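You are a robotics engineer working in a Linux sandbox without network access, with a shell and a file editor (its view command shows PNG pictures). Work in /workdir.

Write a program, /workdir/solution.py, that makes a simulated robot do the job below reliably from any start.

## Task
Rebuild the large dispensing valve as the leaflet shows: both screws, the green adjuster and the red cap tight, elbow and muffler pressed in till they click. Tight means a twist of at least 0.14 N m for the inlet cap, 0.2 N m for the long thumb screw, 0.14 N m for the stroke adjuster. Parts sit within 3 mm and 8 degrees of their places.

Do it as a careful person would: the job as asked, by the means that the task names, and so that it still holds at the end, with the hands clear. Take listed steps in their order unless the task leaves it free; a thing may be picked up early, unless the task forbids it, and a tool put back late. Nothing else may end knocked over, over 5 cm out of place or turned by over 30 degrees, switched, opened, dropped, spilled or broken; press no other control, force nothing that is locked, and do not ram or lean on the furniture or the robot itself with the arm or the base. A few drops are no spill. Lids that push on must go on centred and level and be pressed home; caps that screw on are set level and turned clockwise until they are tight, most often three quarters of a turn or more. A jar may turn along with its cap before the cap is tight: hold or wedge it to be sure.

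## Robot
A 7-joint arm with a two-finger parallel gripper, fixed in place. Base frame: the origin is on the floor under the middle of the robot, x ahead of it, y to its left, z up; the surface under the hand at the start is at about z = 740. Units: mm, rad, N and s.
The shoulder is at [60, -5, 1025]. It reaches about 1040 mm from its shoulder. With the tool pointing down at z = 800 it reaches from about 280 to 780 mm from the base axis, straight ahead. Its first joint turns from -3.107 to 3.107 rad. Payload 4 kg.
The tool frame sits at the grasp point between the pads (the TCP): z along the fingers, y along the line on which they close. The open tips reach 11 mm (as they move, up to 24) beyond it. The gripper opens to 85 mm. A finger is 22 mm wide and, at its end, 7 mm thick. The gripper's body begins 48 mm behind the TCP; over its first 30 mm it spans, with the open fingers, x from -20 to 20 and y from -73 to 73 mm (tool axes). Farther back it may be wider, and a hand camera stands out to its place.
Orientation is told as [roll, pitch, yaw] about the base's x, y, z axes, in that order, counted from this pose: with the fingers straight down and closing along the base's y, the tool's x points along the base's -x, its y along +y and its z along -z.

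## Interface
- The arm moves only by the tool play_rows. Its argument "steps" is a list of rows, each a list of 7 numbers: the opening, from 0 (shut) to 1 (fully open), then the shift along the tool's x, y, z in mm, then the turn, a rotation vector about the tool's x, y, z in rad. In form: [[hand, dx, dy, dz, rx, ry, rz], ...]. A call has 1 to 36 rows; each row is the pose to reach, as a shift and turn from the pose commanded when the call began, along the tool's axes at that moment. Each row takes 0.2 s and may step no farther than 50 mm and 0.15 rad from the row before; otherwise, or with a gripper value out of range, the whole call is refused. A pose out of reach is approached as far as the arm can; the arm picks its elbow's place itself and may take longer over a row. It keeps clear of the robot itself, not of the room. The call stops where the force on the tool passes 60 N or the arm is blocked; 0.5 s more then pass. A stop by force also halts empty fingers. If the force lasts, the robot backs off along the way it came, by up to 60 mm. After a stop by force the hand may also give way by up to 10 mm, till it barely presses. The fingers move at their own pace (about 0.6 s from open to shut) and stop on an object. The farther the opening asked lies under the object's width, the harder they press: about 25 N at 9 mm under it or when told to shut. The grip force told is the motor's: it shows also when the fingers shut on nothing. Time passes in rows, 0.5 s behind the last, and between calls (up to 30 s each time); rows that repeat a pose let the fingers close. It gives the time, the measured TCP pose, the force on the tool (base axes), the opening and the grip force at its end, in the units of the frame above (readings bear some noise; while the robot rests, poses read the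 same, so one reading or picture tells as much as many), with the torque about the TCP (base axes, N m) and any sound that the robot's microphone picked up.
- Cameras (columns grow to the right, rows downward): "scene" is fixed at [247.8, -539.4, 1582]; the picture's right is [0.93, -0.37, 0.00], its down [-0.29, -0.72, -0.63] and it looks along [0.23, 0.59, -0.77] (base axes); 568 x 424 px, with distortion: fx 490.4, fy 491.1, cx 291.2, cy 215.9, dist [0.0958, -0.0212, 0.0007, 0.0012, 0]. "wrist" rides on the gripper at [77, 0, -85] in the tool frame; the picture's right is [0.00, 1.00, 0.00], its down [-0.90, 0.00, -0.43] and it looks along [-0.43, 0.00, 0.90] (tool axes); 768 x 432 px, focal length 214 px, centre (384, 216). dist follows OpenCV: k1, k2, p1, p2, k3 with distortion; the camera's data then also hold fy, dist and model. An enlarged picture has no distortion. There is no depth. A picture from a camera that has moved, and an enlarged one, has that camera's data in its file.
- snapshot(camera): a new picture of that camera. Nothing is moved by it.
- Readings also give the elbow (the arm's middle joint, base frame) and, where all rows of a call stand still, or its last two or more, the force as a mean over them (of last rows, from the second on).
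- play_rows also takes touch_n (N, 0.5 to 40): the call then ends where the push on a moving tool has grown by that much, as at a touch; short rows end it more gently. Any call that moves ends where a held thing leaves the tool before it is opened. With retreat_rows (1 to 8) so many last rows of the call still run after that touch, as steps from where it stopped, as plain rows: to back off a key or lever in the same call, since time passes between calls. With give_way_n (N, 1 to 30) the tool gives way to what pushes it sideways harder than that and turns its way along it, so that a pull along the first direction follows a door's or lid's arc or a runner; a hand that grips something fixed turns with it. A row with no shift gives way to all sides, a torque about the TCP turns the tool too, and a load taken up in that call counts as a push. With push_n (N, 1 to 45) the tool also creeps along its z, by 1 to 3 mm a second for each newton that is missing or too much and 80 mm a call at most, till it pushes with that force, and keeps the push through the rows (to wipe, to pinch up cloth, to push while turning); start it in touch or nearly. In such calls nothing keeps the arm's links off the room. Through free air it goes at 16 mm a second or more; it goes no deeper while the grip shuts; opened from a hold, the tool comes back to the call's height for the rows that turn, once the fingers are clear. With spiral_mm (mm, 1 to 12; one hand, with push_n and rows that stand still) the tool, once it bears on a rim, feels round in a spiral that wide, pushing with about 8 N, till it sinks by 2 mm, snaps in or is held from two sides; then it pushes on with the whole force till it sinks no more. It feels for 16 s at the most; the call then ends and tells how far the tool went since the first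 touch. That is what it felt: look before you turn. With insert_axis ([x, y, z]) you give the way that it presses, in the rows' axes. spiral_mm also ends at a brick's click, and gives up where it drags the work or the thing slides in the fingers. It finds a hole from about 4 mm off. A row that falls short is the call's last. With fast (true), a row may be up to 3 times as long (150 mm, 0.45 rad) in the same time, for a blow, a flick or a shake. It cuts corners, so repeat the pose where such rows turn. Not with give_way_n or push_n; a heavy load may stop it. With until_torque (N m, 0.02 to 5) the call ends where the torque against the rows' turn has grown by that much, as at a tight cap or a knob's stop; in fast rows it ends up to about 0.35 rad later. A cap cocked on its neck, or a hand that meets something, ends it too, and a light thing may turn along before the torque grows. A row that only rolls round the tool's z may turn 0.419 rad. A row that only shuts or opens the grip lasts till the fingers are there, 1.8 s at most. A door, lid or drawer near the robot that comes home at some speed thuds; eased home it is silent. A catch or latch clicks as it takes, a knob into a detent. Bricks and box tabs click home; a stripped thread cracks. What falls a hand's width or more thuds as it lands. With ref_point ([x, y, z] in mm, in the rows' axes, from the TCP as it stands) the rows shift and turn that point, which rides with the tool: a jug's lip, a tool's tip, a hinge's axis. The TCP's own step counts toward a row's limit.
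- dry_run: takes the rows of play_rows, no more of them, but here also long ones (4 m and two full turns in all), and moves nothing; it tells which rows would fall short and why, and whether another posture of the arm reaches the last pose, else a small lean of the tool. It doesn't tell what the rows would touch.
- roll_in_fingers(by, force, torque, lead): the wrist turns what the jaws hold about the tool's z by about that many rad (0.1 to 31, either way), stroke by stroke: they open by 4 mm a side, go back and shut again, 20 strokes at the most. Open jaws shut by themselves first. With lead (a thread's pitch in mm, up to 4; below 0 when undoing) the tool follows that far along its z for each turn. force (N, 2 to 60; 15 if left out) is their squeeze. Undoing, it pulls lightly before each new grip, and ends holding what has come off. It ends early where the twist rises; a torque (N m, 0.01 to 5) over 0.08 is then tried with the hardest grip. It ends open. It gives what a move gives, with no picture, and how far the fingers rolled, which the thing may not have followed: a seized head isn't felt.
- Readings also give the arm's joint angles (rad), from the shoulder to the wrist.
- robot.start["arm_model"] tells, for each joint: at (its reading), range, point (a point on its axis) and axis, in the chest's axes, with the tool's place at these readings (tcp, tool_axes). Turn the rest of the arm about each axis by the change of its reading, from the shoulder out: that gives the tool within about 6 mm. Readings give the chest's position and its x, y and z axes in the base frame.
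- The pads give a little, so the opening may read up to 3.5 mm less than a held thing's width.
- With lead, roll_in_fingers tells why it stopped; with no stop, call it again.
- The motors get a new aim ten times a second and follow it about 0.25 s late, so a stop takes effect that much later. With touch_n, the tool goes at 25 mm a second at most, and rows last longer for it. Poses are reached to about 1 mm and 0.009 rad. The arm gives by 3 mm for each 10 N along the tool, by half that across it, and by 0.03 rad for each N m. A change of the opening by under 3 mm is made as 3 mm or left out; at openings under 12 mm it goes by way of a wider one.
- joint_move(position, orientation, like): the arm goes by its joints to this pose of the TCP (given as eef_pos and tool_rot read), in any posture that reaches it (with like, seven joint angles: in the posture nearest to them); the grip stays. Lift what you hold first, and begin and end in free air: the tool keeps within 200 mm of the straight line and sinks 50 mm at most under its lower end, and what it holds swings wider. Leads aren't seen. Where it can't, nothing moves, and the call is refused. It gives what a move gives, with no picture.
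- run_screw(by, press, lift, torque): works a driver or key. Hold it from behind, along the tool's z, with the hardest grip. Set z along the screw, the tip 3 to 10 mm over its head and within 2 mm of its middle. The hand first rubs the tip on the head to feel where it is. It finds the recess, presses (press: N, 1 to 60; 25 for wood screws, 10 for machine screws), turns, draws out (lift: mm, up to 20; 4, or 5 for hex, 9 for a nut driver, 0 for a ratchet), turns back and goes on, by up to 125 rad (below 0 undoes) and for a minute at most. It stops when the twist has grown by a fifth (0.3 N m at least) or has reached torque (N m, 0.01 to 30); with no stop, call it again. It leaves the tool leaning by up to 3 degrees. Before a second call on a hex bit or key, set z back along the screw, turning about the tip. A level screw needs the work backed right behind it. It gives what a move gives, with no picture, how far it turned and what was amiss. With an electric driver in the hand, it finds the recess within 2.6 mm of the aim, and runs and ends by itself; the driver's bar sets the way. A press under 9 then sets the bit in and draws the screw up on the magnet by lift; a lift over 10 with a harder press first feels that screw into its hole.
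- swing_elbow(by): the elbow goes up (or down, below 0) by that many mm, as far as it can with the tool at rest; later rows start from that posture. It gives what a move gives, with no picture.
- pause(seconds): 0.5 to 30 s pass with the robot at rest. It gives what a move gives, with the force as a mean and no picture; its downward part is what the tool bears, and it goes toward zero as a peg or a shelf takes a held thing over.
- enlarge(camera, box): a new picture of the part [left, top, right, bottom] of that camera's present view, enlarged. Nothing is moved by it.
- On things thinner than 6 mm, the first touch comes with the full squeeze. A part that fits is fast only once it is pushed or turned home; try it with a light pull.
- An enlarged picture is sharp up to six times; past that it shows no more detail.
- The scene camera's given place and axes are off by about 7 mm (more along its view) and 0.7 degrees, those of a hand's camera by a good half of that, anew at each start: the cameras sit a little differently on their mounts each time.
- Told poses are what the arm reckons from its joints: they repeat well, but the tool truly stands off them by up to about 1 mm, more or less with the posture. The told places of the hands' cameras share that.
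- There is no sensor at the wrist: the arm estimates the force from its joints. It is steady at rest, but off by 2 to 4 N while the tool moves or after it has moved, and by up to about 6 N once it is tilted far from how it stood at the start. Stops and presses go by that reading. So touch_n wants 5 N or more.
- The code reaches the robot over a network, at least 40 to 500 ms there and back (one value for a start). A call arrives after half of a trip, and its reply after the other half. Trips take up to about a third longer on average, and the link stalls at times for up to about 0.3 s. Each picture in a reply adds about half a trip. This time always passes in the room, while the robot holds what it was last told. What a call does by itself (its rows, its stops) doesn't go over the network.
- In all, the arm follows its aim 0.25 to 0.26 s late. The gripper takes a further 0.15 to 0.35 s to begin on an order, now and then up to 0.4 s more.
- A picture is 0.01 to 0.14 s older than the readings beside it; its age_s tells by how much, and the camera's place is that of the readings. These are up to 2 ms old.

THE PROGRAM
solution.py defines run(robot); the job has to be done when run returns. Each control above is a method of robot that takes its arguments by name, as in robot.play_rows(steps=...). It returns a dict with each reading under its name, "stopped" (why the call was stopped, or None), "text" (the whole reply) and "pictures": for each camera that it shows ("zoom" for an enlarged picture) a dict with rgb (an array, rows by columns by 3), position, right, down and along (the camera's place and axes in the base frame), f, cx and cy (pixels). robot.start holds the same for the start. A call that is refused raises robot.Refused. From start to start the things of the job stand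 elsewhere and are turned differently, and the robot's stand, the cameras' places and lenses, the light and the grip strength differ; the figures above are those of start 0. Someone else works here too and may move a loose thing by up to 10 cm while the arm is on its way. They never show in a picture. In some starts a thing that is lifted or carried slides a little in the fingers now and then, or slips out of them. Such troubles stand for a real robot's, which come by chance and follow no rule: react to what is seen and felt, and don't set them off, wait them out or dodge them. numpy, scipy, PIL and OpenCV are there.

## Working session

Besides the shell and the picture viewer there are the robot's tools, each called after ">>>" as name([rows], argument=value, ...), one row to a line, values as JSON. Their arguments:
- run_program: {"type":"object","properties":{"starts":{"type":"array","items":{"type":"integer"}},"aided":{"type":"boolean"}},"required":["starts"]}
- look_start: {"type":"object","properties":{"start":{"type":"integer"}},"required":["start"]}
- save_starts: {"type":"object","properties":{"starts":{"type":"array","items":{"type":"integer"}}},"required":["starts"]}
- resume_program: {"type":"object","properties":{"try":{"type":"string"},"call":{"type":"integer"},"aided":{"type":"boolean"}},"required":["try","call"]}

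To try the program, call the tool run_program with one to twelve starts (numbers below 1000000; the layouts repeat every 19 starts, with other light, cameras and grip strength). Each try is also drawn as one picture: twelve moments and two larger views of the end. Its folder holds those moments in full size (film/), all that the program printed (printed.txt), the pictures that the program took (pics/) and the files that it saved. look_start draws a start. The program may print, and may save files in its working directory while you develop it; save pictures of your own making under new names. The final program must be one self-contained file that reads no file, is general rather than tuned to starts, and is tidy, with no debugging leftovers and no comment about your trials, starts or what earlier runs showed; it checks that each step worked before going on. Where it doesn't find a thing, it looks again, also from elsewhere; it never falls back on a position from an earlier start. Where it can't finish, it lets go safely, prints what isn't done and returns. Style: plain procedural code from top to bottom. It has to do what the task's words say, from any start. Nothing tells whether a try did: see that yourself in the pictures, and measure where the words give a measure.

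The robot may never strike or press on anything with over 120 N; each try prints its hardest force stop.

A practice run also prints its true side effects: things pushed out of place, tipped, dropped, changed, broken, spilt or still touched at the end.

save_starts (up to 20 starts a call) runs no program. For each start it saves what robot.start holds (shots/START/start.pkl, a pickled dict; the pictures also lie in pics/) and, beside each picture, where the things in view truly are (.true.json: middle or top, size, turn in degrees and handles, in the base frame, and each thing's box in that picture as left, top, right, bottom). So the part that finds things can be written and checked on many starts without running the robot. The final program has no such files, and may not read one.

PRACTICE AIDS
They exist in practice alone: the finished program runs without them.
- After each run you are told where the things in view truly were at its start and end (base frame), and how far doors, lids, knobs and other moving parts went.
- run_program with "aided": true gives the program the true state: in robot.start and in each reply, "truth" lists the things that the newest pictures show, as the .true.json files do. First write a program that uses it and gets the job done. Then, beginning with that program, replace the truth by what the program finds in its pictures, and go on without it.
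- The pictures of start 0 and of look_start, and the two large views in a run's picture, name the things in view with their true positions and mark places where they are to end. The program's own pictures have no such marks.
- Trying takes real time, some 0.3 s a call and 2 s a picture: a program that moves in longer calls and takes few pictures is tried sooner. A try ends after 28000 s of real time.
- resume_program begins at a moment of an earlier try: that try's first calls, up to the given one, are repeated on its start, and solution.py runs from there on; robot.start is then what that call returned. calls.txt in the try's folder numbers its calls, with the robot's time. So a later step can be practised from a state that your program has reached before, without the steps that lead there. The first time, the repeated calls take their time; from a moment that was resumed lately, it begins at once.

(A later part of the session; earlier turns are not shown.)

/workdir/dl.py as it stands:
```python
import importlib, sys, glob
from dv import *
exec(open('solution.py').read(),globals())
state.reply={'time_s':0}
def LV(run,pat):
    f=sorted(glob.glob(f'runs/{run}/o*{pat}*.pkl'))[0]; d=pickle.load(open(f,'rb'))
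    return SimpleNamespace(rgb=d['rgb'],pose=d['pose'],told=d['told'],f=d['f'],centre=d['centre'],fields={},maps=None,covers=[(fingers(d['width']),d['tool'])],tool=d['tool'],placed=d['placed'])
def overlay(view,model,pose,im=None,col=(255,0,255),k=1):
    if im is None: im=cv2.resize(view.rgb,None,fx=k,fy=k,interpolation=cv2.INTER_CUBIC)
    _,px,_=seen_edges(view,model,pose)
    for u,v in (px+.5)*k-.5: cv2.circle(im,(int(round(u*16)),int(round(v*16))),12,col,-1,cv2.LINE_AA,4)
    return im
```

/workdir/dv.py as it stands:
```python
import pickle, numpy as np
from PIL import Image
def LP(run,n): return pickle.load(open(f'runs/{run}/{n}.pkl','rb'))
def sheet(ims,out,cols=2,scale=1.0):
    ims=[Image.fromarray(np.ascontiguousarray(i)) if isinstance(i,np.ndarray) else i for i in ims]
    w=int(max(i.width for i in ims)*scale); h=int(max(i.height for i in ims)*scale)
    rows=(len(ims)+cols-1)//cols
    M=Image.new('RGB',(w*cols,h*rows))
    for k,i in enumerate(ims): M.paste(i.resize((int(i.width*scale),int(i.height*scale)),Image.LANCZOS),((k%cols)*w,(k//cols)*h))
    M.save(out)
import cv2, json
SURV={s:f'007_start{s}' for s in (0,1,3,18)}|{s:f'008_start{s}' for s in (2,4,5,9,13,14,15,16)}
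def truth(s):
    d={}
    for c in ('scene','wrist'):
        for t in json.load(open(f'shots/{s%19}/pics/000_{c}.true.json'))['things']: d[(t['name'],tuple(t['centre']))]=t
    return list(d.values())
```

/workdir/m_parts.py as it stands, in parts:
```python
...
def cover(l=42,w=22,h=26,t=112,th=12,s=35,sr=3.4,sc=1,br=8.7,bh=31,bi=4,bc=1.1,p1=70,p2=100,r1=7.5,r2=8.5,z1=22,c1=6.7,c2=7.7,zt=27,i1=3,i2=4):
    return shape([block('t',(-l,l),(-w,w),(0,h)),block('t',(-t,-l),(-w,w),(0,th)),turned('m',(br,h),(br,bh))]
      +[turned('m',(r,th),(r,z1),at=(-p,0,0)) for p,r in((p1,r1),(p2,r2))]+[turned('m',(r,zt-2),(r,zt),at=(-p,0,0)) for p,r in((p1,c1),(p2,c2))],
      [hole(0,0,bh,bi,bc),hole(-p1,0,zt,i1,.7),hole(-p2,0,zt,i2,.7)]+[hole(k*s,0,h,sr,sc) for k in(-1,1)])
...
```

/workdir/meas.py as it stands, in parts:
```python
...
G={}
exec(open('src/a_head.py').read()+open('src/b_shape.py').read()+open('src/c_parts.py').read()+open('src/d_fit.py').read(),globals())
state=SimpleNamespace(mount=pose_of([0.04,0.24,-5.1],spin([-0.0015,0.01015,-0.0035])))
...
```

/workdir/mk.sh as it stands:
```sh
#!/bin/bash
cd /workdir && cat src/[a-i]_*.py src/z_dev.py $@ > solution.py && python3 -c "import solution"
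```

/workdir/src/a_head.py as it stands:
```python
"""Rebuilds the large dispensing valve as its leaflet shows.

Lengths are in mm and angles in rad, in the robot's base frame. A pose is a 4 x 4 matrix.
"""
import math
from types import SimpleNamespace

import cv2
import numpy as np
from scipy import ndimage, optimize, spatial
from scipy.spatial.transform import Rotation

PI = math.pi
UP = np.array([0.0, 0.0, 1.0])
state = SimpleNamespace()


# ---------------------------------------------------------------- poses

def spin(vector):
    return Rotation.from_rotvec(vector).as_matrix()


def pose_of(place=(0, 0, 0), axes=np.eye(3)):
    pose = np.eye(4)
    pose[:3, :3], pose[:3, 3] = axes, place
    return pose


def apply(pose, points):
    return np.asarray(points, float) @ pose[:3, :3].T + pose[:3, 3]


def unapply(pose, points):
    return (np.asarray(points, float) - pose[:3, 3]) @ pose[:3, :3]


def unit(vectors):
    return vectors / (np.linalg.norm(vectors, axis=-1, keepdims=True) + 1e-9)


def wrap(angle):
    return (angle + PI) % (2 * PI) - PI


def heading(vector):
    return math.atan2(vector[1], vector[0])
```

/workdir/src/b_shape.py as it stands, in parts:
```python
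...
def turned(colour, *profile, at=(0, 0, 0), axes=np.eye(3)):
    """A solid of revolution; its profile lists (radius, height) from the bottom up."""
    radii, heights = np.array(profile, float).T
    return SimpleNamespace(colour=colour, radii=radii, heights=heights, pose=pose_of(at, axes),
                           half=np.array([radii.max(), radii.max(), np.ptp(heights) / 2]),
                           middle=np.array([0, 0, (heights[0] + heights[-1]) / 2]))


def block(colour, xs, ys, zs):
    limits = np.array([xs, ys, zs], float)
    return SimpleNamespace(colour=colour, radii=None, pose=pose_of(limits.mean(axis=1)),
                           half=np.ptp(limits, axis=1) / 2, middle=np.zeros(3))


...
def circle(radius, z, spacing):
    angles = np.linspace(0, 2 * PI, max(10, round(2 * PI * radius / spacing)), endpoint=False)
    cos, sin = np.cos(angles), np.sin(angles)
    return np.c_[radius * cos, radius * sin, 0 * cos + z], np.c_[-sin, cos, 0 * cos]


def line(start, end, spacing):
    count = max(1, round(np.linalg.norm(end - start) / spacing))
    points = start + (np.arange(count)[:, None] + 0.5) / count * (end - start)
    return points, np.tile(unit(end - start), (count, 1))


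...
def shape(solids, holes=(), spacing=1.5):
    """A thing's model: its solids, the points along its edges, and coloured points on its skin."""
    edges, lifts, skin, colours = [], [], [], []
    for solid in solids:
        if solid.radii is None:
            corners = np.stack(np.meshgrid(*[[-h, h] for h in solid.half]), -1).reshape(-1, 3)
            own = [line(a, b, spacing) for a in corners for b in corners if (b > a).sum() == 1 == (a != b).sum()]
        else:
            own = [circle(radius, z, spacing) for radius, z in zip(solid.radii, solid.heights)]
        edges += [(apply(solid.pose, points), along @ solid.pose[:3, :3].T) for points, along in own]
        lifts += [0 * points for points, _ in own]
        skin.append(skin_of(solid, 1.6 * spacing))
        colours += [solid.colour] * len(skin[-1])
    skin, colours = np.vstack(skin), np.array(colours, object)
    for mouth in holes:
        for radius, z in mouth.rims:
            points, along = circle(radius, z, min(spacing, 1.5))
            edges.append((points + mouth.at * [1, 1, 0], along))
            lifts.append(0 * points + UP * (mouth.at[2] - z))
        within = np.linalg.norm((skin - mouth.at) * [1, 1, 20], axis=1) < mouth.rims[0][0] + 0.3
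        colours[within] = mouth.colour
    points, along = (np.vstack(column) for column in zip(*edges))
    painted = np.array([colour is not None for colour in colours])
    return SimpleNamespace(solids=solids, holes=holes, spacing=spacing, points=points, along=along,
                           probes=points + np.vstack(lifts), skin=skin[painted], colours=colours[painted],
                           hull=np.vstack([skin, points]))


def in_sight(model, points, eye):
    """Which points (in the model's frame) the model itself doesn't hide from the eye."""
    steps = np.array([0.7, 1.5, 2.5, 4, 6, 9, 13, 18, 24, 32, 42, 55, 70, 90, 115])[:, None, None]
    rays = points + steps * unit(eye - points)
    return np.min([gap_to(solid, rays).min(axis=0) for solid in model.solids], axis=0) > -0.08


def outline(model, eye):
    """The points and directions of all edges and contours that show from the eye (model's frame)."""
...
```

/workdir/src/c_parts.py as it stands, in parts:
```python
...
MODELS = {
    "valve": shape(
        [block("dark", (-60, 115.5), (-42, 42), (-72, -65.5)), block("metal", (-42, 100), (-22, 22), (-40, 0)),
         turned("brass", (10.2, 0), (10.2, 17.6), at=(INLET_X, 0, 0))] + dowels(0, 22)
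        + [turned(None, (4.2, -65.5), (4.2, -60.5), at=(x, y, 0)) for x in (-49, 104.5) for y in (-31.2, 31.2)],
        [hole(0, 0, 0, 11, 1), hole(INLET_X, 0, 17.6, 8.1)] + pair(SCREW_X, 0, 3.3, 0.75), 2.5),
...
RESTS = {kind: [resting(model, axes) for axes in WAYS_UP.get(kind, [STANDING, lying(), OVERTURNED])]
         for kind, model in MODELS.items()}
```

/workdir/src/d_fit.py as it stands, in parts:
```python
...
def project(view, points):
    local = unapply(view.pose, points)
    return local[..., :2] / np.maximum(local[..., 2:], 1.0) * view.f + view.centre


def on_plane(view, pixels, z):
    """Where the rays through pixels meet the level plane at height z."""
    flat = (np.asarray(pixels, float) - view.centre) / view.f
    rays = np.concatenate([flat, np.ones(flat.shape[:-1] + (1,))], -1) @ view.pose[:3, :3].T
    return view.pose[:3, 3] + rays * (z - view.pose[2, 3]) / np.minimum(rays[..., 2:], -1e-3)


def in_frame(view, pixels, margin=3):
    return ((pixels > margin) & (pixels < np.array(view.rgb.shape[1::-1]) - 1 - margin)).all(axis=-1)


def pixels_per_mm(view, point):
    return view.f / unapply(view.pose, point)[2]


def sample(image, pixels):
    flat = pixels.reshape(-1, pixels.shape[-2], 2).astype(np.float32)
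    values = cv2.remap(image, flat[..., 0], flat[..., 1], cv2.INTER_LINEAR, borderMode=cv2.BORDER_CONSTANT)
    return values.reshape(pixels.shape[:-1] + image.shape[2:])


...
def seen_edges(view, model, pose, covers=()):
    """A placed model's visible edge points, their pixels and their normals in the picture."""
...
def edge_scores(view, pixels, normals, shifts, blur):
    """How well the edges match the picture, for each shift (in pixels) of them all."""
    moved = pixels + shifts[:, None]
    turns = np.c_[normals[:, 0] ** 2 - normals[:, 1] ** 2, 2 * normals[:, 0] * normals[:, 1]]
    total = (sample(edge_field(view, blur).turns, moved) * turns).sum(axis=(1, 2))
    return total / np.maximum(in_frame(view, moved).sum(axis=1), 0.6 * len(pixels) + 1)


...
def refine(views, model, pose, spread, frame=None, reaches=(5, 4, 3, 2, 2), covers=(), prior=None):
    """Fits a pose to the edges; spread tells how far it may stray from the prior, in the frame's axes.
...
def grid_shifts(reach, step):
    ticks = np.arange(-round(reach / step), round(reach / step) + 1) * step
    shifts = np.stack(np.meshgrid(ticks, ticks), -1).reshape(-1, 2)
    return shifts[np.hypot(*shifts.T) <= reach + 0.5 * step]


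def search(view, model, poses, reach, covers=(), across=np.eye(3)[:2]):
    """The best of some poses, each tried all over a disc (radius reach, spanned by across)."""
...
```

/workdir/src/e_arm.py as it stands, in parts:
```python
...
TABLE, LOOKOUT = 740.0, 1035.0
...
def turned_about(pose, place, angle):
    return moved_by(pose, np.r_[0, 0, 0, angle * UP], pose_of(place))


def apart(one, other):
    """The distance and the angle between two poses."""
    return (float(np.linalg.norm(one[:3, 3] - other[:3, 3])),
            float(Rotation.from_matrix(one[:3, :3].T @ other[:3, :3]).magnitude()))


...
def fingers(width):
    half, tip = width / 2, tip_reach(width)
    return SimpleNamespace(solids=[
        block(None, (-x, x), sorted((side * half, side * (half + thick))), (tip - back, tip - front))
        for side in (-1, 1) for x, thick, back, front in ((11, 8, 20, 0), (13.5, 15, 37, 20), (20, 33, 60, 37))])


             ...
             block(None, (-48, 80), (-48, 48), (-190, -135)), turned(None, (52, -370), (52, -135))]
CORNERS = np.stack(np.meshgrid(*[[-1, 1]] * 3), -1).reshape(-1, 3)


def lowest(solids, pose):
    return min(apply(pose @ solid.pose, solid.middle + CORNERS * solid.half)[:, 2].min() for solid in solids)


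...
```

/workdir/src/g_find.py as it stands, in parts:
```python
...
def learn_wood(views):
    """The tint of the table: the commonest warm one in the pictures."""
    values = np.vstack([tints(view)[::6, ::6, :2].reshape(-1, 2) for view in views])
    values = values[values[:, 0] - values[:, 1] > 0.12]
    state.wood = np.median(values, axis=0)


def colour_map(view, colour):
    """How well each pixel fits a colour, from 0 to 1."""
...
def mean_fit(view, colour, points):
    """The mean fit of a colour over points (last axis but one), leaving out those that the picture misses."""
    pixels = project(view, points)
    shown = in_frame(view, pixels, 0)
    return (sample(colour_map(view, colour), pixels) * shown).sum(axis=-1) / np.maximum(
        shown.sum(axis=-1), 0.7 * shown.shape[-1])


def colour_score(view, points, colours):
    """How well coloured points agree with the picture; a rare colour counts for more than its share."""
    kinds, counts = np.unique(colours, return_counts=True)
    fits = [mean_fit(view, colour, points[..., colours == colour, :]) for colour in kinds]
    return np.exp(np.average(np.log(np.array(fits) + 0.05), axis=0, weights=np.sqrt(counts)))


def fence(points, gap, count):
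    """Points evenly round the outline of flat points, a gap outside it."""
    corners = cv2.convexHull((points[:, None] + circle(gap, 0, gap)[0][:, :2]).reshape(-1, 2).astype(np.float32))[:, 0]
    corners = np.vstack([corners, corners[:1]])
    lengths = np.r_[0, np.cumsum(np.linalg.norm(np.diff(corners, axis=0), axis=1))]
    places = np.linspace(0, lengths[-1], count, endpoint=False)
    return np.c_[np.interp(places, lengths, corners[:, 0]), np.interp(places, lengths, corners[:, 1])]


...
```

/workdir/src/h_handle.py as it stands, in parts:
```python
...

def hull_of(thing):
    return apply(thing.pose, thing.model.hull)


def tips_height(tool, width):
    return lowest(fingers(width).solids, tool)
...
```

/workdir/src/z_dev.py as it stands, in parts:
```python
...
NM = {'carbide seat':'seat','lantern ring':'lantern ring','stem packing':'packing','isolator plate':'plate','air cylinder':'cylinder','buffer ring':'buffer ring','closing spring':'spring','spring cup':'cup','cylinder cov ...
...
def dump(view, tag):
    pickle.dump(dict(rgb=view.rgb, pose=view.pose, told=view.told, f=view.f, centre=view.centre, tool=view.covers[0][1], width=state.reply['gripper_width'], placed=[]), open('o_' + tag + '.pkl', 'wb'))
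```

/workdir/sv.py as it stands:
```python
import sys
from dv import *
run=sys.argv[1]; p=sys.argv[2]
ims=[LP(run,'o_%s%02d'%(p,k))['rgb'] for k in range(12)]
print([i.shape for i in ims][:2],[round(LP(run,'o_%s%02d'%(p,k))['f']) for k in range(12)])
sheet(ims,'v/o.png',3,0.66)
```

View /workdir/v/o.png

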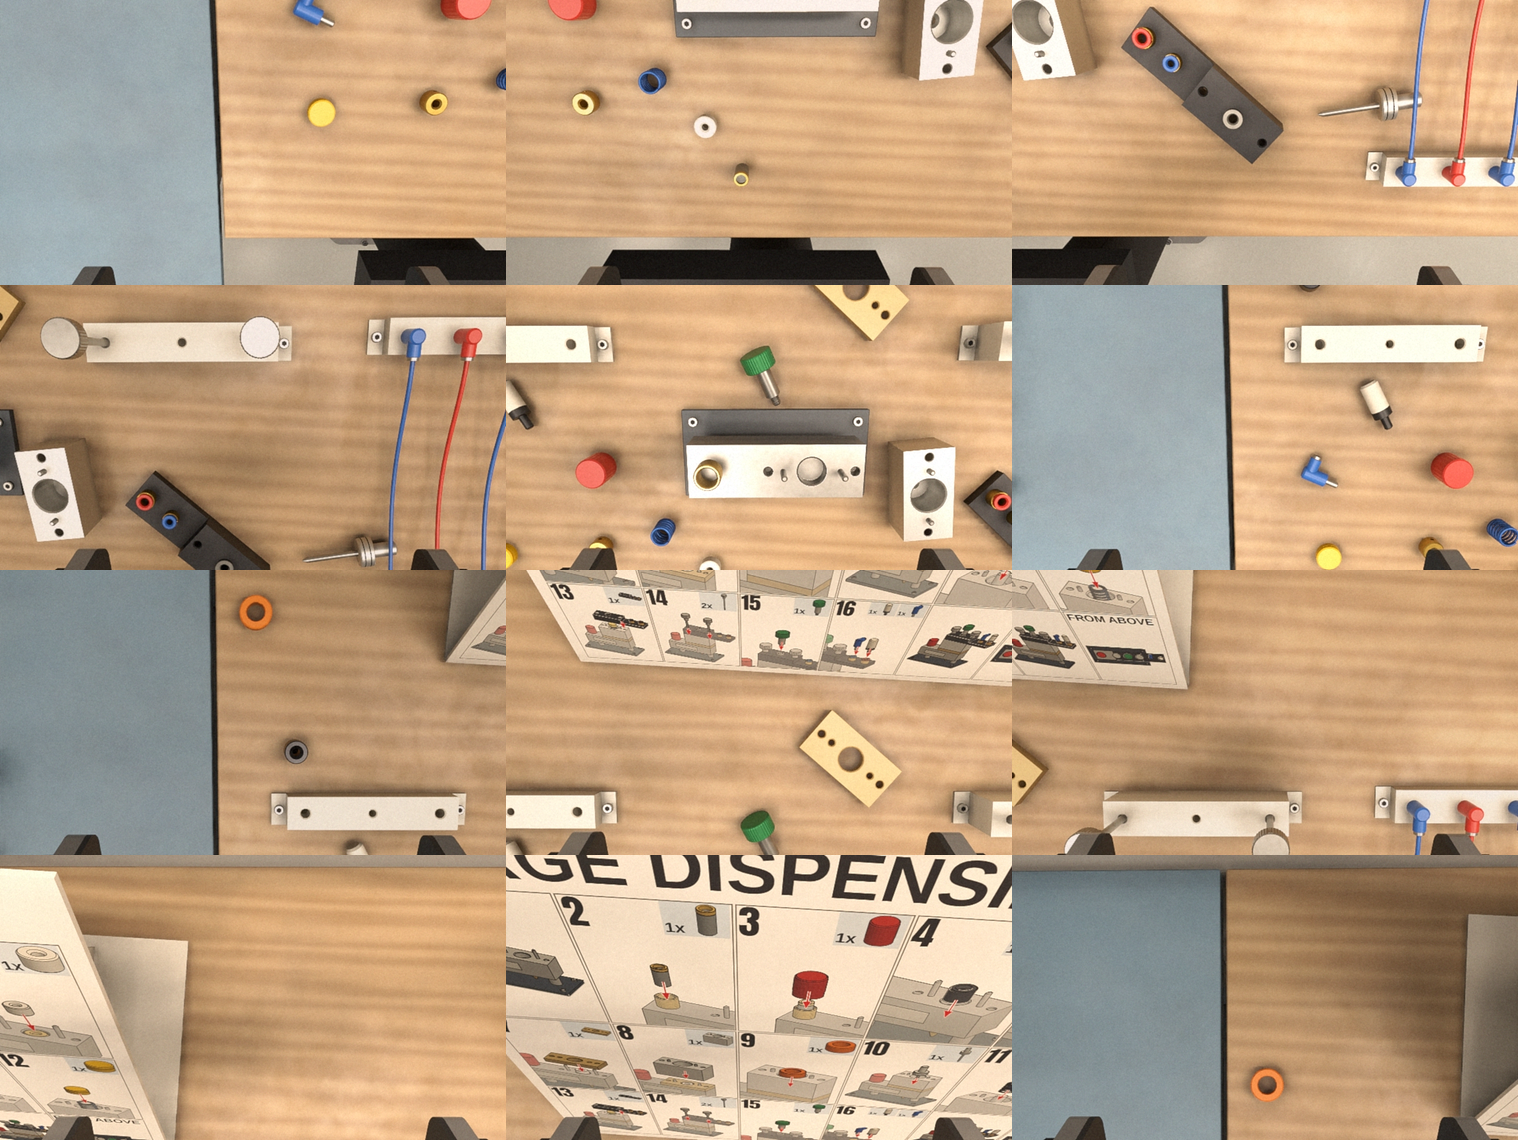

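```bash
cd /workdir; cat >> dl.py <<'E'
def LD(run,tag,mount=None):
    d=pickle.load(open(f'runs/{run}/o_{tag}.pkl','rb'))
    return SimpleNamespace(rgb=d['rgb'],pose=d['told']@(np.eye(4) if mount is None else mount),told=d['told'],f=d['f'],centre=d['centre'],fields={},maps=None,covers=[(fingers(d['width']),d['tool'])],tool=d['tool'])
def true_things(s):
    d={}
    for n in (s%19,s%19+19):
      for c in ('scene','wrist'):
        for t in json.load(open(f'shots/{n}/pics/000_{c}.true.json'))['things']:
            if t['name'] in NM:
                k=NM[t['name']]
                if k=='screw':
                    if all(np.linalg.norm(np.array(t['centre'])-x['centre'])>10 for x in d.get(k,[])): d.setdefault(k,[]).append(t)
                else: d[k]=[t]
    return d
E
python3 - <<'E'
from dl import *
np.set_printoptions(precision=2,suppress=True,linewidth=200)
for s in range(19,29):
    run='019_start%d'%s
    vs=[LD(run,'t%02d'%k) for k in range(12)]
    learn_wood(vs); T=true_things(s)
    sc=np.mean([t['centre'] for t in T['screw']],0); valve=np.r_[sc[:2]+[-100,230],812]
    def tint(p):
        v=min(vs,key=lambda v:np.abs((project(v,p)-[384,190])/[384,216]).max())
        colour_map(v,'wood'); px=project(v,p+grid_shifts(2,1)@np.eye(3)[:2])
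        return np.median(sample(v.maps['tints'],px),0)
    print(s,state.wood,'valve top',tint(valve+[0,55,0]),'rack',tint(np.r_[sc[:2]+[0,25],784]),'base',tint(valve+[0,110,-66]),'cap',tint(np.array(T['cap'][0]['centre'])+[0,0,15]),'cup',tint(np.array(T['cup'][0]['centre'])+[0,0,5]))
E
```

```text
19 [ 0.12 -0.17] valve top [-0.12  0.17  0.31] rack [-0.13  0.15  0.45] base [-0.12  0.17  0.22] cap [ 0.62  0.13 -0.41] cup [-0.09 -0.35  0.24]
20 [ 0.13 -0.18] valve top [-0.13  0.17  0.56] rack [-0.13  0.16  0.45] base [-0.22  0.26 -0.57] cap [ 0.25  0.17 -0.13] cup [-0.09 -0.26  0.26]
21 [ 0.21 -0.26] valve top [-0.14  0.18  0.42] rack [-0.13  0.15  0.47] base [-0.21  0.26  0.48] cap [ 0.47  0.16 -0.26] cup [-0.06 -0.67  0.29]
22 [ 0.22 -0.28] valve top [-0.22  0.25  0.36] rack [-0.15  0.17  0.47] base [-0.15  0.21 -0.26] cap [ 0.5   0.15 -0.32] cup [-0.13 -0.4   0.27]
23 [ 0.11 -0.21] valve top [-0.11  0.21  0.35] rack [-0.12  0.15  0.51] base [-0.21  0.26 -0.58] cap [ 0.47  0.16 -0.21] cup [-0.11 -0.19  0.2 ]
24 [ 0.19 -0.21] valve top [-0.15  0.17  0.43] rack [-0.14  0.16  0.42] base [-0.17  0.21  0.43] cap [ 0.42  0.17 -0.18] cup [-0.11 -0.46  0.25]
25 [ 0.16 -0.23] valve top [-0.16  0.23  0.49] rack [-0.16  0.23  0.68] base [-0.21  0.26 -0.64] cap [ 0.66  0.12 -0.39] cup [-0.09 -0.62  0.25]
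26 [ 0.18 -0.22] valve top [-0.14  0.18  0.36] rack [-0.16  0.18  0.43] base [-0.17  0.23  0.42] cap [ 0.54  0.13 -0.44] cup [-0.07 -0.57  0.27]
27 [ 0.14 -0.23] valve top [-0.14  0.18  0.33] rack [-0.13  0.16  0.49] base [-0.14  0.23  0.42] cap [ 0.5   0.17 -0.35] cup [-0.06 -0.5   0.33]
28 [ 0.17 -0.24] valve top [-0.13  0.18  0.38] rack [-0.17  0.19  0.45] base [-0.16  0.23 -0.46] cap [ 0.39  0.15 -0.12] cup [-0.13 -0.33  0.23]
```

```bash
cd /workdir; python3 - <<'E'
s=open('src/g_find.py').read()
s=s[:s.index('def fence(')]+'''def silhouette(view, solids, pose, margin):
    """The pixels that placed solids cover, with a margin in mm."""
    mask = np.zeros(view.rgb.shape[:2], np.uint8)
    for solid in solids:
        corners = apply(pose @ solid.pose, solid.corners)
        if unapply(view.pose, corners)[:, 2].min() > 10:
            rim = cv2.convexHull(np.round(project(view, corners)).astype(np.int32))
            cv2.fillConvexPoly(mask, rim, 1)
            cv2.polylines(mask, [rim], True, 1, max(1, round(2 * margin * pixels_per_mm(view, corners.mean(axis=0)))))
    return mask > 0


def explained(view, things, margin):
    """The pixels that the fingers and known things cover."""
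    placed = view.covers + [(thing.model, thing.pose) for thing in things]
    return np.any([silhouette(view, model.solids, pose, margin) for model, pose in placed], axis=0)


def likeness(view, model, pose, covers):
    """How well a placed model agrees with a picture in its edges and in its colours."""
    eye = view.pose[:3, 3]
    _, pixels, normals = seen_edges(view, model, pose, covers)
    shown = in_sight(model, model.skin, unapply(pose, eye))
    for other, other_pose in covers:
        shown &= in_sight(other, unapply(other_pose, apply(pose, model.skin)), unapply(other_pose, eye))
    if len(pixels) < 8 or shown.sum() < 8:
        return 0.0, 0.0
    blur = 1.0 if pixels_per_mm(view, pose[:3, 3]) < 3.5 else 2.0
    return (max(0.0, float(edge_scores(view, pixels, normals, np.zeros((1, 2)), blur)[0])),
            float(colour_score(view, apply(pose, model.skin[shown]), model.colours[shown])))


def wood_round(view, thing, taken):
    """The share of wood just outside a thing's outline."""
    inner, outer = (silhouette(view, thing.model.solids, thing.pose, margin) for margin in (2.5, 5.5))
    return float(np.r_[colour_map(view, "wood")[outer & ~inner & ~taken], 0.5].mean())


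def new_thing(kind, pose):
    return SimpleNamespace(kind=kind, model=MODELS[kind], pose=pose)


def hull_of(thing):
    return apply(thing.pose, thing.model.hull)


def middle_of(thing):
    return apply(thing.pose, thing.model.hull.mean(axis=0))


def is_round(thing):
    """Whether a thing, as it stands, looks the same from all sides."""
    return abs(thing.pose[2, 2]) > 0.9 and all(solid.radii is not None and not solid.pose[:3, 3].any()
                                                for solid in thing.model.solids)


def stencil(thing):
    """Some coloured points of a resting thing, the one deepest in its main colour first, and points just round it."""
    shown = in_sight(thing.model, thing.model.skin, unapply(thing.pose, 900 * UP))
    skin, colours, hull = apply(thing.pose, thing.model.skin[shown]), thing.model.colours[shown], hull_of(thing)
    grid = grid_shifts(np.linalg.norm(hull[:, :2], axis=1).max() + 7, 2)
    fence = grid[np.abs(spatial.cKDTree(hull[:, :2]).query(grid)[0] - 5) < 1]
    names, counts = np.unique(colours, return_counts=True)
    main = colours == names[counts.argmax()]
    depth = spatial.cKDTree(np.vstack([fence, skin[~main, :2]])).query(skin[:, :2])[0]
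    mix = np.random.default_rng(0).permutation
    chosen = np.concatenate([[(depth * main).argmax()]] + [mix(np.flatnonzero(colours == name))[:20] for name in names])
    return SimpleNamespace(points=skin[chosen], colours=colours[chosen], depth=depth[chosen[0]],
                           fence=np.c_[mix(fence), np.full(len(fence), min(hull[:, 2].max() / 2, 20))][:24])


def rough_guesses(views, masks, kind, rest):
    """The likeliest poses of a resting thing, by its colours and the wood round it."""
    marks, found = stencil(new_thing(kind, rest)), []
    step = float(np.clip(marks.depth / 4.5, 2.5, 5))
    for view, taken in zip(views, masks):
        scale = view.f / (view.pose[2, 3] - TABLE)
        to_wood = cv2.distanceTransform(np.uint8((colour_map(view, "wood") < 0.5) & ~taken), cv2.DIST_L2, 3) / scale
        likely = (colour_map(view, marks.colours[0]) > 0.3) & ~taken & (to_wood < 2 * marks.depth)
        stride = max(1, round(step * scale))
        pixels = np.argwhere(likely[::stride, ::stride])[:, ::-1] * stride
        if not len(pixels):
            continue
        anchors = on_plane(view, pixels, TABLE + marks.points[0, 2])
        for yaw in [0] if is_round(new_thing(kind, rest)) else np.arange(36) * PI / 18:
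            turn = pose_of(axes=spin(yaw * UP))
            places = (anchors - apply(turn, marks.points[0]))[:, None]
            scores = (colour_score(view, places + apply(turn, marks.points), marks.colours)
                      * mean_fit(view, "wood", places + apply(turn, marks.fence)))
            for best in np.argsort(-scores)[:8]:
                found.append((scores[best], view, taken, new_thing(kind, pose_of(places[best, 0]) @ turn @ rest)))
    return found


def fit_resting(view, thing, reach, sway, covers):
    """A resting thing's pose, fitted to a picture from a place and turn that are off by up to reach and sway."""
    turns = [0] if is_round(thing) else np.linspace(-sway, sway, 5)
    pose = search(view, thing.model, [turned_about(thing.pose, middle_of(thing), turn) for turn in turns], reach, covers)[0]
    return refine([view], thing.model, pose, (3, 3, 1e-3, 1e-5, 1e-5, 0.1 if len(turns) > 1 else 1e-5),
                  reaches=(4, 3, 2, 2), covers=covers)[0]


def sightings(views, masks, kind, rests, count=8):
    """Fitted guesses at where a thing is, each with a score from 0 to 1."""
    chosen = []
    for score, view, taken, thing in sorted((guess for rest in rests for guess in rough_guesses(views, masks, kind, rest)),
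                                            key=lambda guess: -guess[0]):
        if len(chosen) < count and score > 0.1 and not any(
                seen is view and np.linalg.norm(middle_of(other) - middle_of(thing)) < 15
                and apart(other.pose, thing.pose)[1] < 0.5 for seen, _, other in chosen):
            thing.rough = score
            chosen.append((view, taken, thing))
    for view, taken, thing in chosen:
        thing.pose = fit_resting(view, thing, 7, 0.16, view.covers)
        edges, colours = likeness(view, thing.model, thing.pose, view.covers)
        thing.parts = edges, colours, wood_round(view, thing, taken)
        thing.view = view
        thing.score = edges * colours * thing.parts[2]
    return sorted((thing for _, _, thing in chosen), key=lambda thing: -thing.score)
'''
open('src/g_find.py','w').write(s)
s=open('src/b_shape.py').read()
s=s.replace('''                           middle=np.array([0, 0, (heights[0] + heights[-1]) / 2]))''','''                           middle=np.array([0, 0, (heights[0] + heights[-1]) / 2]),
                           corners=np.vstack([circle(radius, z, 5)[0] for radius, z in profile]))''')
s=s.replace('''                           half=np.ptp(limits, axis=1) / 2, middle=np.zeros(3))''','''                           half=np.ptp(limits, axis=1) / 2, middle=np.zeros(3),
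                           corners=CORNERS * np.ptp(limits, axis=1) / 2)''')
s=s.replace('''            corners = np.stack(np.meshgrid(*[[-h, h] for h in solid.half]), -1).reshape(-1, 3)
            own = [line(a, b, spacing) for a in corners for b in corners if (b > a).sum() == 1 == (a != b).sum()]''','''            own = [line(a, b, spacing) for a in solid.corners for b in solid.corners
                   if (b > a).sum() == 1 == (a != b).sum()]''')
open('src/b_shape.py','w').write(s)
s=open('src/e_arm.py').read()
s=s.replace("CORNERS = np.stack(np.meshgrid(*[[-1, 1]] * 3), -1).reshape(-1, 3)\n","")
s=s.replace("solid.middle + CORNERS * solid.half)","solid.corners)")
open('src/e_arm.py','w').write(s)
s=open('src/a_head.py').read()
s=s.replace("state = Simple","CORNERS = np.stack(np.meshgrid(*[[-1, 1]] * 3), -1).reshape(-1, 3)\nstate = Simple")
open('src/a_head.py','w').write(s)
s=open('src/h_handle.py').read()
s=s.replace('''def hull_of(thing):
    return apply(thing.pose, thing.model.hull)


''','')
open('src/h_handle.py','w').write(s)
E
cat > t_det.py <<'E'
from dl import *
import time
def run_of(s): return sorted(r for r in glob.glob('runs/*_start%d'%s) if os.path.exists(r+'/o_t11.pkl'))[-1][5:]
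def survey_views(s,p='t'):
    run=run_of(s); ck=sorted(glob.glob(f'runs/{run}/ck_*.pkl'))
    mount=pickle.load(open(ck[0],'rb'))['mount'] if ck else np.eye(4)
    vs=[LD(run,'%s%02d'%(p,k),mount) for k in range(12)]
    if p=='t': learn_wood(vs)
    return vs
MUF={1:(587,371),3:(514,248),4:(668,369),5:(439,77),7:(678,156),9:(519,-10)}
def true_places(s):
    d={k:[np.array(t['centre'][:2]) for t in v] for k,v in true_things(s).items()}
    if s%19 in MUF: d['muffler']=[np.array(MUF[s%19])]
    sc=np.mean(d['screw'],0)
    d['tall rack']=[sc]; d['valve']=[sc+[-100,258]]; d['low rack']=[sc+[0,500]]
    return d
def rests_of(kind): return RESTS[kind] if kind=='elbow' else RESTS[kind][:1]
if __name__=='__main__':
  for s in map(int,sys.argv[1].split(',')):
    vs=survey_views(s); T=true_places(s); print('start',s,state.wood)
    masks=[explained(v,[],1) for v in vs]
    for kind in sys.argv[2].split(',') if len(sys.argv)>2 else [k for k in MODELS if k!='screw']:
        t0=time.time()
        G=sightings(vs,masks,kind,rests_of(kind))
        ok=lambda g:'?' if kind not in T else '+' if min(np.linalg.norm(middle_of(g)[:2]-c) for c in T[kind])<22 else '-'
        out=[]
        for sign in '+?-':
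            for g in [g for g in G if ok(g)==sign][:1+(sign=='?')]:
                out.append('%s%.2f(r%.2f e%.2f c%.2f w%.2f)'%(sign,g.score,g.rough,*g.parts))
        print('  %-12s %.1fs'%(kind,time.time()-t0),*out)
E
./mk.sh; python3 t_det.py 22 > v/a.txt & python3 t_det.py 20 > v/b.txt; wait; cat v/a.txt v/b.txt
```

```text
start 22 [ 0.21842241 -0.27746964]
  valve        6.1s +0.39(r0.37 e0.53 c0.74 w0.99) -0.03(r0.34 e0.14 c0.20 w0.97)
  low rack     3.7s +0.53(r1.02 e0.53 c1.02 w0.99) -0.28(r0.93 e0.40 c0.76 w0.94)
  tall rack    3.3s +0.52(r0.93 e0.54 c1.04 w0.93) -0.37(r0.96 e0.38 c0.96 w1.00)
  strainer     0.4s +0.15(r0.64 e0.57 c0.28 w0.99) -0.09(r0.33 e0.48 c0.23 w0.85)
  cap          0.6s +0.64(r0.63 e0.68 c0.96 w0.97) -0.02(r0.27 e0.26 c0.27 w0.28)
  seat         0.8s +0.32(r0.80 e0.61 c0.53 w1.00) -0.08(r0.56 e0.21 c0.57 w0.71)
  lantern ring 0.3s +0.66(r1.02 e0.64 c1.03 w1.00) -0.21(r1.00 e0.27 c1.03 w0.75)
  packing      0.4s +0.42(r1.03 e0.53 c0.81 w0.97) -0.08(r0.67 e0.26 c0.40 w0.79)
  plate        2.1s -0.06(r0.72 e0.10 c0.71 w0.83)
  cylinder     3.4s +0.06(r0.74 e0.13 c0.51 w0.97) -0.14(r0.79 e0.20 c0.85 w0.81)
  buffer ring  0.6s +0.73(r1.02 e0.70 c1.05 w0.99) -0.05(r0.37 e0.31 c0.18 w1.00)
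  piston       5.2s +0.17(r0.76 e0.32 c0.55 w0.95) -0.07(r0.72 e0.13 c0.76 w0.70)
  spring       0.5s +0.55(r0.48 e0.78 c0.73 w0.96) -0.06(r0.52 e0.16 c0.56 w0.68)
  cup          0.4s +0.73(r0.83 e0.71 c1.03 w1.00) -0.04(r0.13 e0.33 c0.14 w0.82)
  cover        2.6s +0.41(r0.71 e0.60 c0.75 w0.91) -0.02(r0.20 e0.13 c0.28 w0.66)
  adjuster     0.9s +0.47(r0.81 e0.62 c0.75 w1.00)
  elbow        1.2s +0.44(r0.57 e0.58 c0.76 w1.00) -0.07(r0.59 e0.13 c0.60 w0.85)
  muffler      6.6s +0.44(r0.70 e0.61 c0.72 w1.00) -0.06(r0.48 e0.24 c0.66 w0.36)
start 20 [ 0.12983775 -0.17709517]
  valve        6.5s +0.45(r0.73 e0.57 c0.84 w0.95) -0.09(r0.27 e0.24 c0.39 w0.97)
  low rack     3.8s +0.44(r0.95 e0.55 c0.85 w0.94) -0.27(r0.94 e0.33 c0.97 w0.84)
  tall rack    3.5s +0.30(r0.85 e0.56 c0.60 w0.92) -0.16(r0.81 e0.39 c0.46 w0.89)
  strainer     0.4s +0.35(r0.36 e0.84 c0.42 w1.00) -0.09(r0.28 e0.47 c0.23 w0.88)
  cap          0.6s +0.11(r0.61 e0.37 c0.29 w1.00) -0.02(r0.25 e0.20 c0.28 w0.35)
  seat         0.7s +0.38(r0.80 e0.71 c0.53 w1.00) -0.08(r0.66 e0.17 c0.87 w0.53)
  lantern ring 0.3s -0.26(r0.87 e0.30 c0.95 w0.92)
  packing      0.4s +0.43(r0.93 e0.55 c0.79 w1.00) -0.10(r0.62 e0.19 c0.87 w0.58)
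  plate        2.1s +0.53(r0.90 e0.76 c0.70 w1.00) -0.05(r0.84 e0.12 c0.81 w0.57)
  cylinder     3.4s -0.18(r0.89 e0.23 c0.90 w0.83)
  buffer ring  0.5s +0.73(r0.99 e0.74 c0.99 w1.00) -0.04(r0.25 e0.39 c0.10 w1.00)
  piston       5.9s +0.36(r0.93 e0.45 c0.80 w1.00) -0.10(r0.73 e0.16 c0.88 w0.70)
  spring       0.5s +0.60(r0.59 e0.77 c0.79 w0.99) -0.15(r0.58 e0.20 c0.83 w0.87)
  cup          0.5s +0.06(r0.17 e0.34 c0.22 w0.76) -0.05(r0.30 e0.21 c0.31 w0.77)
  cover        2.8s +0.45(r0.51 e0.70 c0.66 w0.98) -0.02(r0.23 e0.11 c0.23 w0.71)
  adjuster     1.0s +0.38(r0.85 e0.49 c0.77 w1.00) -0.01(r0.45 e0.04 c0.36 w0.83)
  elbow        1.3s +0.38(r0.66 e0.50 c0.76 w1.00) -0.04(r0.56 e0.10 c0.51 w0.83)
  muffler      6.5s +0.46(r0.78 e0.54 c0.87 w0.99) -0.06(r0.52 e0.20 c0.71 w0.45)
```

```bash
cd /workdir; python3 sv.py 019_start20 t
```

```text
[(432, 768, 3), (432, 768, 3)] [600, 598, 599, 620, 621, 619, 653, 656, 657, 689, 690, 690]
```

View /workdir/v/o.png

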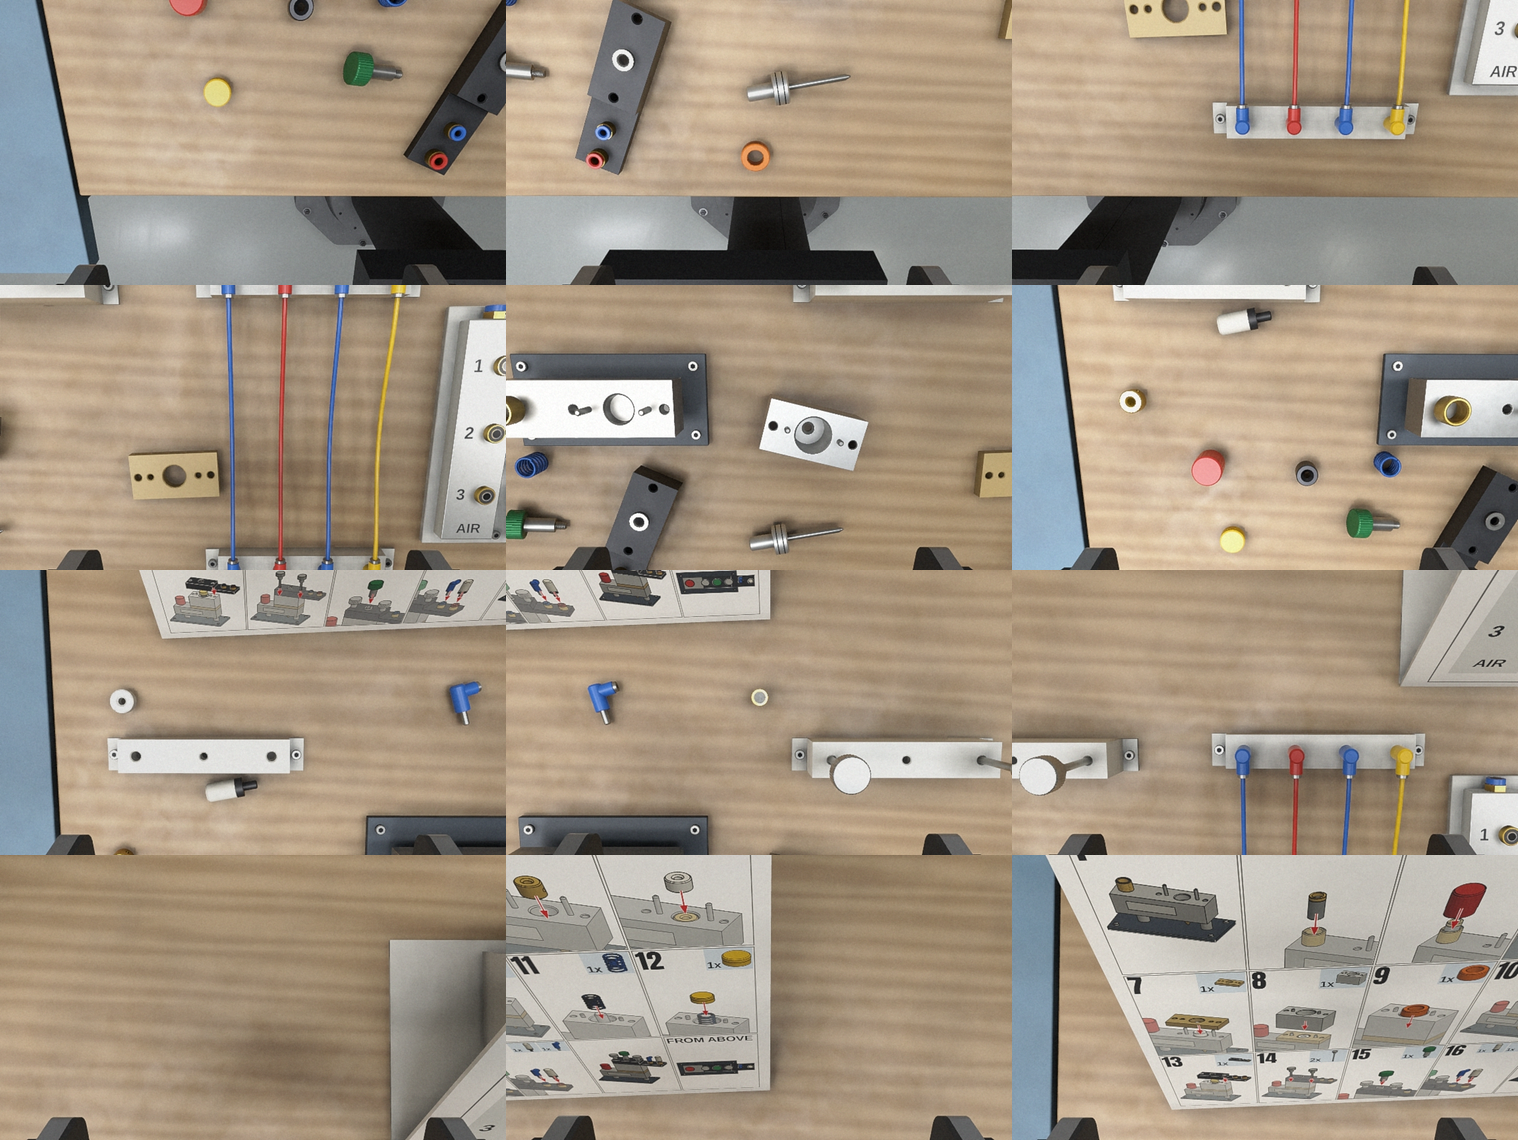

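```bash
cd /workdir; cat > t_true.py <<'E'
from t_det import *
def full_views(vs,th):
    h=hull_of(th)[::7]; out=[]
    for v in vs:
        px=project(v,h); f=in_frame(v,px).mean()
        if f>0.85 and (explained(v,[],1)[tuple(np.clip(px[:,::-1].astype(int),0,[431,767]).T)]).mean()<0.1: out.append(v)
    return out
def true_poses(s):
    fn='v/true_%d.pkl'%(s%19)
    if os.path.exists(fn): return pickle.load(open(fn,'rb'))
    vs=survey_views(s); T=true_places(s); P={}
    for kind,cs in T.items():
        if kind=='screw': continue
        best=None
        for rest in rests_of(kind):
            th=new_thing(kind,rest)
            yaws=[0] if is_round(th) else [PI/2] if kind in('valve','low rack','tall rack') else np.arange(60)*PI/30
            for v in full_views(vs,new_thing('cap',pose_of(np.r_[cs[0],750]))):
                poses=[pose_of(np.r_[cs[0],740],spin(y*UP))@rest for y in yaws]
                p,sc=search(v,th.model,poses,9,v.covers)
                t=new_thing(kind,p); t.pose=fit_resting(v,t,2,0.05,v.covers)
                e,c=likeness(v,t.model,t.pose,v.covers)
                if best is None or e*c**.5>best[0]: best=(e*c**.5,t.pose)
        if best: P[kind]=best[1]
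    pickle.dump(P,open(fn,'wb')); return P
if __name__=='__main__':
    for s in map(int,sys.argv[1].split(',')): print(s,len(true_poses(s)))
E
python3 t_true.py 19,20,21,22,23 & python3 t_true.py 24,25,26,27,28; wait
cat > t_col.py <<'E'
from t_true import *
np.set_printoptions(precision=2,suppress=True,linewidth=200)
D={}
for s in map(int,sys.argv[1].split(',')):
    vs=survey_views(s); P=true_poses(s)
    for kind,p in P.items():
        th=new_thing(kind,p)
        for v in full_views(vs,th):
            colour_map(v,'wood'); m=th.model
            sh=in_sight(m,m.skin,unapply(p,v.pose[:3,3]))
            t=sample(v.maps['tints'],project(v,apply(p,m.skin[sh])))
            for c in set(m.colours[sh]):
                D.setdefault((c,kind),[]).append((np.median(t[m.colours[sh]==c],0),float(mean_fit(v,c,apply(p,m.skin[sh][m.colours[sh]==c])))))
for k in sorted(D):
    a=np.array([x[0] for x in D[k]]); f=np.array([x[1] for x in D[k]])
    print('%-8s %-13s n%2d'%(*k,len(a)),'rg',np.percentile(a[:,0],[0,50,100]),'bg',np.percentile(a[:,1],[0,50,100]),'g',np.percentile(a[:,2],[0,50,100]),'fit',np.percentile(f,[0,50,100]))
E
python3 t_col.py 19,20,21,22,23,24,25,26,27,28
```

```text
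24 18
25 17
26 18
27 17
28 18
19 17
20 18
21 17
22 18
23 18
blue     cover         n 9 rg [-0.54 -0.38 -0.3 ] bg [0.45 0.54 0.66] g [-0.24 -0.11  0.  ] fit [0.59 0.78 0.92]
blue     elbow         n22 rg [-0.55 -0.42 -0.38] bg [0.54 0.59 0.68] g [-0.45 -0.36 -0.26] fit [0.65 0.74 0.9 ]
blue     spring        n18 rg [-0.48 -0.31 -0.18] bg [0.36 0.55 0.64] g [-1.03 -0.72 -0.33] fit [0.32 0.64 0.76]
brass    lantern ring  n20 rg [-0.02  0.06  0.09] bg [-0.46 -0.26 -0.  ] g [-0.55 -0.39 -0.11] fit [0.38 0.91 0.99]
brass    strainer      n18 rg [-0.11 -0.06  0.04] bg [-0.32 -0.2   0.06] g [-0.16  0.03  0.24] fit [0.02 0.94 1.  ]
brass    valve         n10 rg [-0.1  -0.04  0.01] bg [-0.27 -0.11  0.  ] g [-0.32 -0.05  0.17] fit [0.49 0.61 0.87]
dark     cover         n 9 rg [-0.14 -0.13 -0.12] bg [0.19 0.2  0.22] g [-0.74 -0.56 -0.44] fit [0.2  0.7  0.85]
dark     muffler       n 9 rg [-0.1  -0.06 -0.01] bg [0.05 0.1  0.15] g [-1.2  -0.83 -0.59] fit [0.49 0.59 0.81]
dark     seat          n17 rg [-0.13 -0.1  -0.03] bg [0.15 0.2  0.24] g [-1.73 -1.51 -1.34] fit [0.56 0.69 0.95]
dark     valve         n10 rg [-0.18 -0.16 -0.16] bg [0.22 0.22 0.24] g [-0.54 -0.42 -0.37] fit [0.38 0.51 0.76]
green    adjuster      n14 rg [-0.65 -0.46 -0.22] bg [-0.3  -0.23 -0.08] g [-0.64 -0.52 -0.35] fit [0.51 0.85 0.94]
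metal    adjuster      n14 rg [-0.1  -0.05 -0.02] bg [0.01 0.04 0.06] g [-0.57 -0.42 -0.35] fit [0.41 0.52 0.57]
metal    cover         n 9 rg [-0.16 -0.13 -0.12] bg [0.17 0.17 0.22] g [-0.13  0.07  0.17] fit [1. 1. 1.]
metal    cylinder      n13 rg [-0.2  -0.05  0.01] bg [-0.04  0.07  0.23] g [-0.29 -0.21  0.39] fit [0.36 0.52 1.  ]
metal    elbow         n22 rg [-0.11 -0.06  0.01] bg [-0.02  0.1   0.18] g [-0.61 -0.31 -0.11] fit [0.22 0.57 0.93]
metal    piston        n15 rg [-0.09 -0.05 -0.03] bg [0.04 0.07 0.11] g [-0.29 -0.22 -0.06] fit [0.5  0.62 0.79]
metal    strainer      n18 rg [-0.12  0.01  0.03] bg [-0.18 -0.03  0.1 ] g [-0.59 -0.43  0.15] fit [0.09 0.11 0.69]
metal    valve         n10 rg [-0.15 -0.13 -0.11] bg [0.15 0.17 0.21] g [-0.52 -0.12  0.34] fit [0.98 1.   1.  ]
orange   buffer ring   n16 rg [0.16 0.28 0.36] bg [-0.51 -0.29 -0.14] g [-0.36 -0.26 -0.06] fit [0.48 0.95 1.  ]
red      cap           n15 rg [0.36 0.5  0.65] bg [-0.05 -0.01  0.15] g [-0.65 -0.59 -0.23] fit [0.59 0.88 0.97]
red      cover         n 9 rg [0.27 0.46 0.75] bg [0.05 0.1  0.16] g [-0.67 -0.32 -0.14] fit [0.43 0.72 0.91]
slate    seat          n17 rg [-0.05  0.01  0.03] bg [-0.05  0.01  0.08] g [-0.82 -0.66 -0.23] fit [0.23 0.34 0.64]
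tan      plate         n12 rg [-0.11 -0.04 -0.01] bg [-0.12 -0.07 -0.01] g [0.12 0.2  0.26] fit [0.15 0.62 0.82]
white    low rack      n12 rg [-0.22 -0.13 -0.11] bg [0.15 0.17 0.21] g [0.16 0.31 0.42] fit [0.63 0.8  1.  ]
white    muffler       n 9 rg [-0.13 -0.11 -0.09] bg [0.1  0.13 0.14] g [0.08 0.21 0.3 ] fit [0.72 0.8  0.85]
white    packing       n14 rg [-0.14 -0.09 -0.06] bg [0.08 0.14 0.2 ] g [-0.05  0.09  0.21] fit [0.58 0.73 0.98]
white    tall rack     n11 rg [-0.14 -0.07 -0.02] bg [-0.    0.07  0.17] g [-0.06  0.01  0.41] fit [0.42 0.5  0.99]
yellow   cup           n20 rg [-0.11 -0.04  0.02] bg [-0.74 -0.39 -0.2 ] g [0.08 0.12 0.2 ] fit [0.27 0.72 0.98]
```

```bash
cd /workdir; cat > t_r.py <<'E'
from t_true import *
np.set_printoptions(precision=2,suppress=True,linewidth=200)
for s,kind in [(22,'plate'),(22,'cylinder'),(20,'cylinder'),(22,'piston'),(20,'lantern ring')]:
    vs=survey_views(s); P=true_poses(s); masks=[explained(v,[],1) for v in vs]
    th=new_thing(kind,P[kind]); rest=RESTS[kind][0]; marks=stencil(new_thing(kind,rest)); M=th.pose@np.linalg.inv(rest)
    print(s,kind,'depth',marks.depth,marks.points[0],len(marks.points))
    for v in full_views(vs,th):
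        print('  true: colour %.2f fence %.2f key %.2f'%(colour_score(v,apply(M,marks.points),marks.colours),mean_fit(v,'wood',apply(M,marks.fence)),mean_fit(v,marks.colours[0],apply(M,marks.points[:1]))),likeness(v,th.model,th.pose,v.covers))
    G=sorted(rough_guesses(vs,masks,kind,rest),key=lambda g:-g[0])
    print('  ',[(k,round(float(g[0]),2),np.round(np.linalg.norm(middle_of(g[3])-middle_of(th))),round(apart(g[3].pose,th.pose)[1],2)) for k,g in enumerate(G) if np.linalg.norm(middle_of(g[3])-middle_of(th))<15][:6],len(G))
E
python3 t_r.py
```

```text
22 plate depth 24.434505169313717 [-14.54  -1.57  12.  ] 21
  true: colour 0.68 fence 0.99 key 0.54 (0.6989330869282333, 0.6308386869208757)
   [(263, 0.62, np.float64(1.0), 0.01), (461, 0.55, np.float64(2.0), 3.13), (512, 0.52, np.float64(3.0), 3.13), (551, 0.51, np.float64(2.0), 0.16), (585, 0.5, np.float64(3.0), 2.98), (622, 0.5, np.float64(4.0), 0.01)] 3456
22 cylinder depth 24.44903069736746 [-21.    -1.57  46.  ] 21
  true: colour 1.04 fence 0.47 key 1.00 (0.517616344989716, 0.4674725791670964)
  true: colour 0.93 fence 0.74 key 1.00 (0.1650296326535732, 0.4128549429086538)
   [(22, 0.74, np.float64(13.0), 2.71), (51, 0.72, np.float64(7.0), 0.26), (61, 0.71, np.float64(5.0), 0.09), (70, 0.71, np.float64(14.0), 2.71), (73, 0.71, np.float64(6.0), 0.44), (81, 0.71, np.float64(13.0), 2.71)] 3456
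20 cylinder depth 24.44903069736746 [-21.    -1.57  46.  ] 21
  true: colour 1.05 fence 0.57 key 1.00 (0.6321070779479813, 0.6753339849109838)
   [(53, 0.79, np.float64(5.0), 3.08), (84, 0.78, np.float64(6.0), 3.08), (137, 0.75, np.float64(13.0), 3.08), (215, 0.72, np.float64(8.0), 3.08), (223, 0.72, np.float64(8.0), 0.06), (243, 0.71, np.float64(6.0), 2.9)] 3456
22 piston depth 15.060212481900777 [16.9  0.  29.2] 21
  true: colour 0.73 fence 0.91 key 1.00 (0.32198124355973007, 0.5517813237197242)
  true: colour 0.69 fence 0.87 key 1.00 (0.20374098646788838, 0.5501415864920911)
   [(0, 0.76, np.float64(8.0), 0.02), (1, 0.75, np.float64(4.0), 0.02), (2, 0.75, np.float64(7.0), 0.02), (3, 0.73, np.float64(5.0), 0.02), (7, 0.72, np.float64(3.0), 0.02), (35, 0.69, np.float64(5.0), 3.12)] 3456
20 lantern ring depth 9.818898510130065 [-3.63 -4.19 15.  ] 21
  true: colour 0.36 fence 1.00 key 0.00 (0.5560002277129129, 0.6705637613932293)
   [(65, 0.36, np.float64(15.0), 0.0), (77, 0.26, np.float64(14.0), 0.0), (78, 0.25, np.float64(15.0), 0.0)] 96
```

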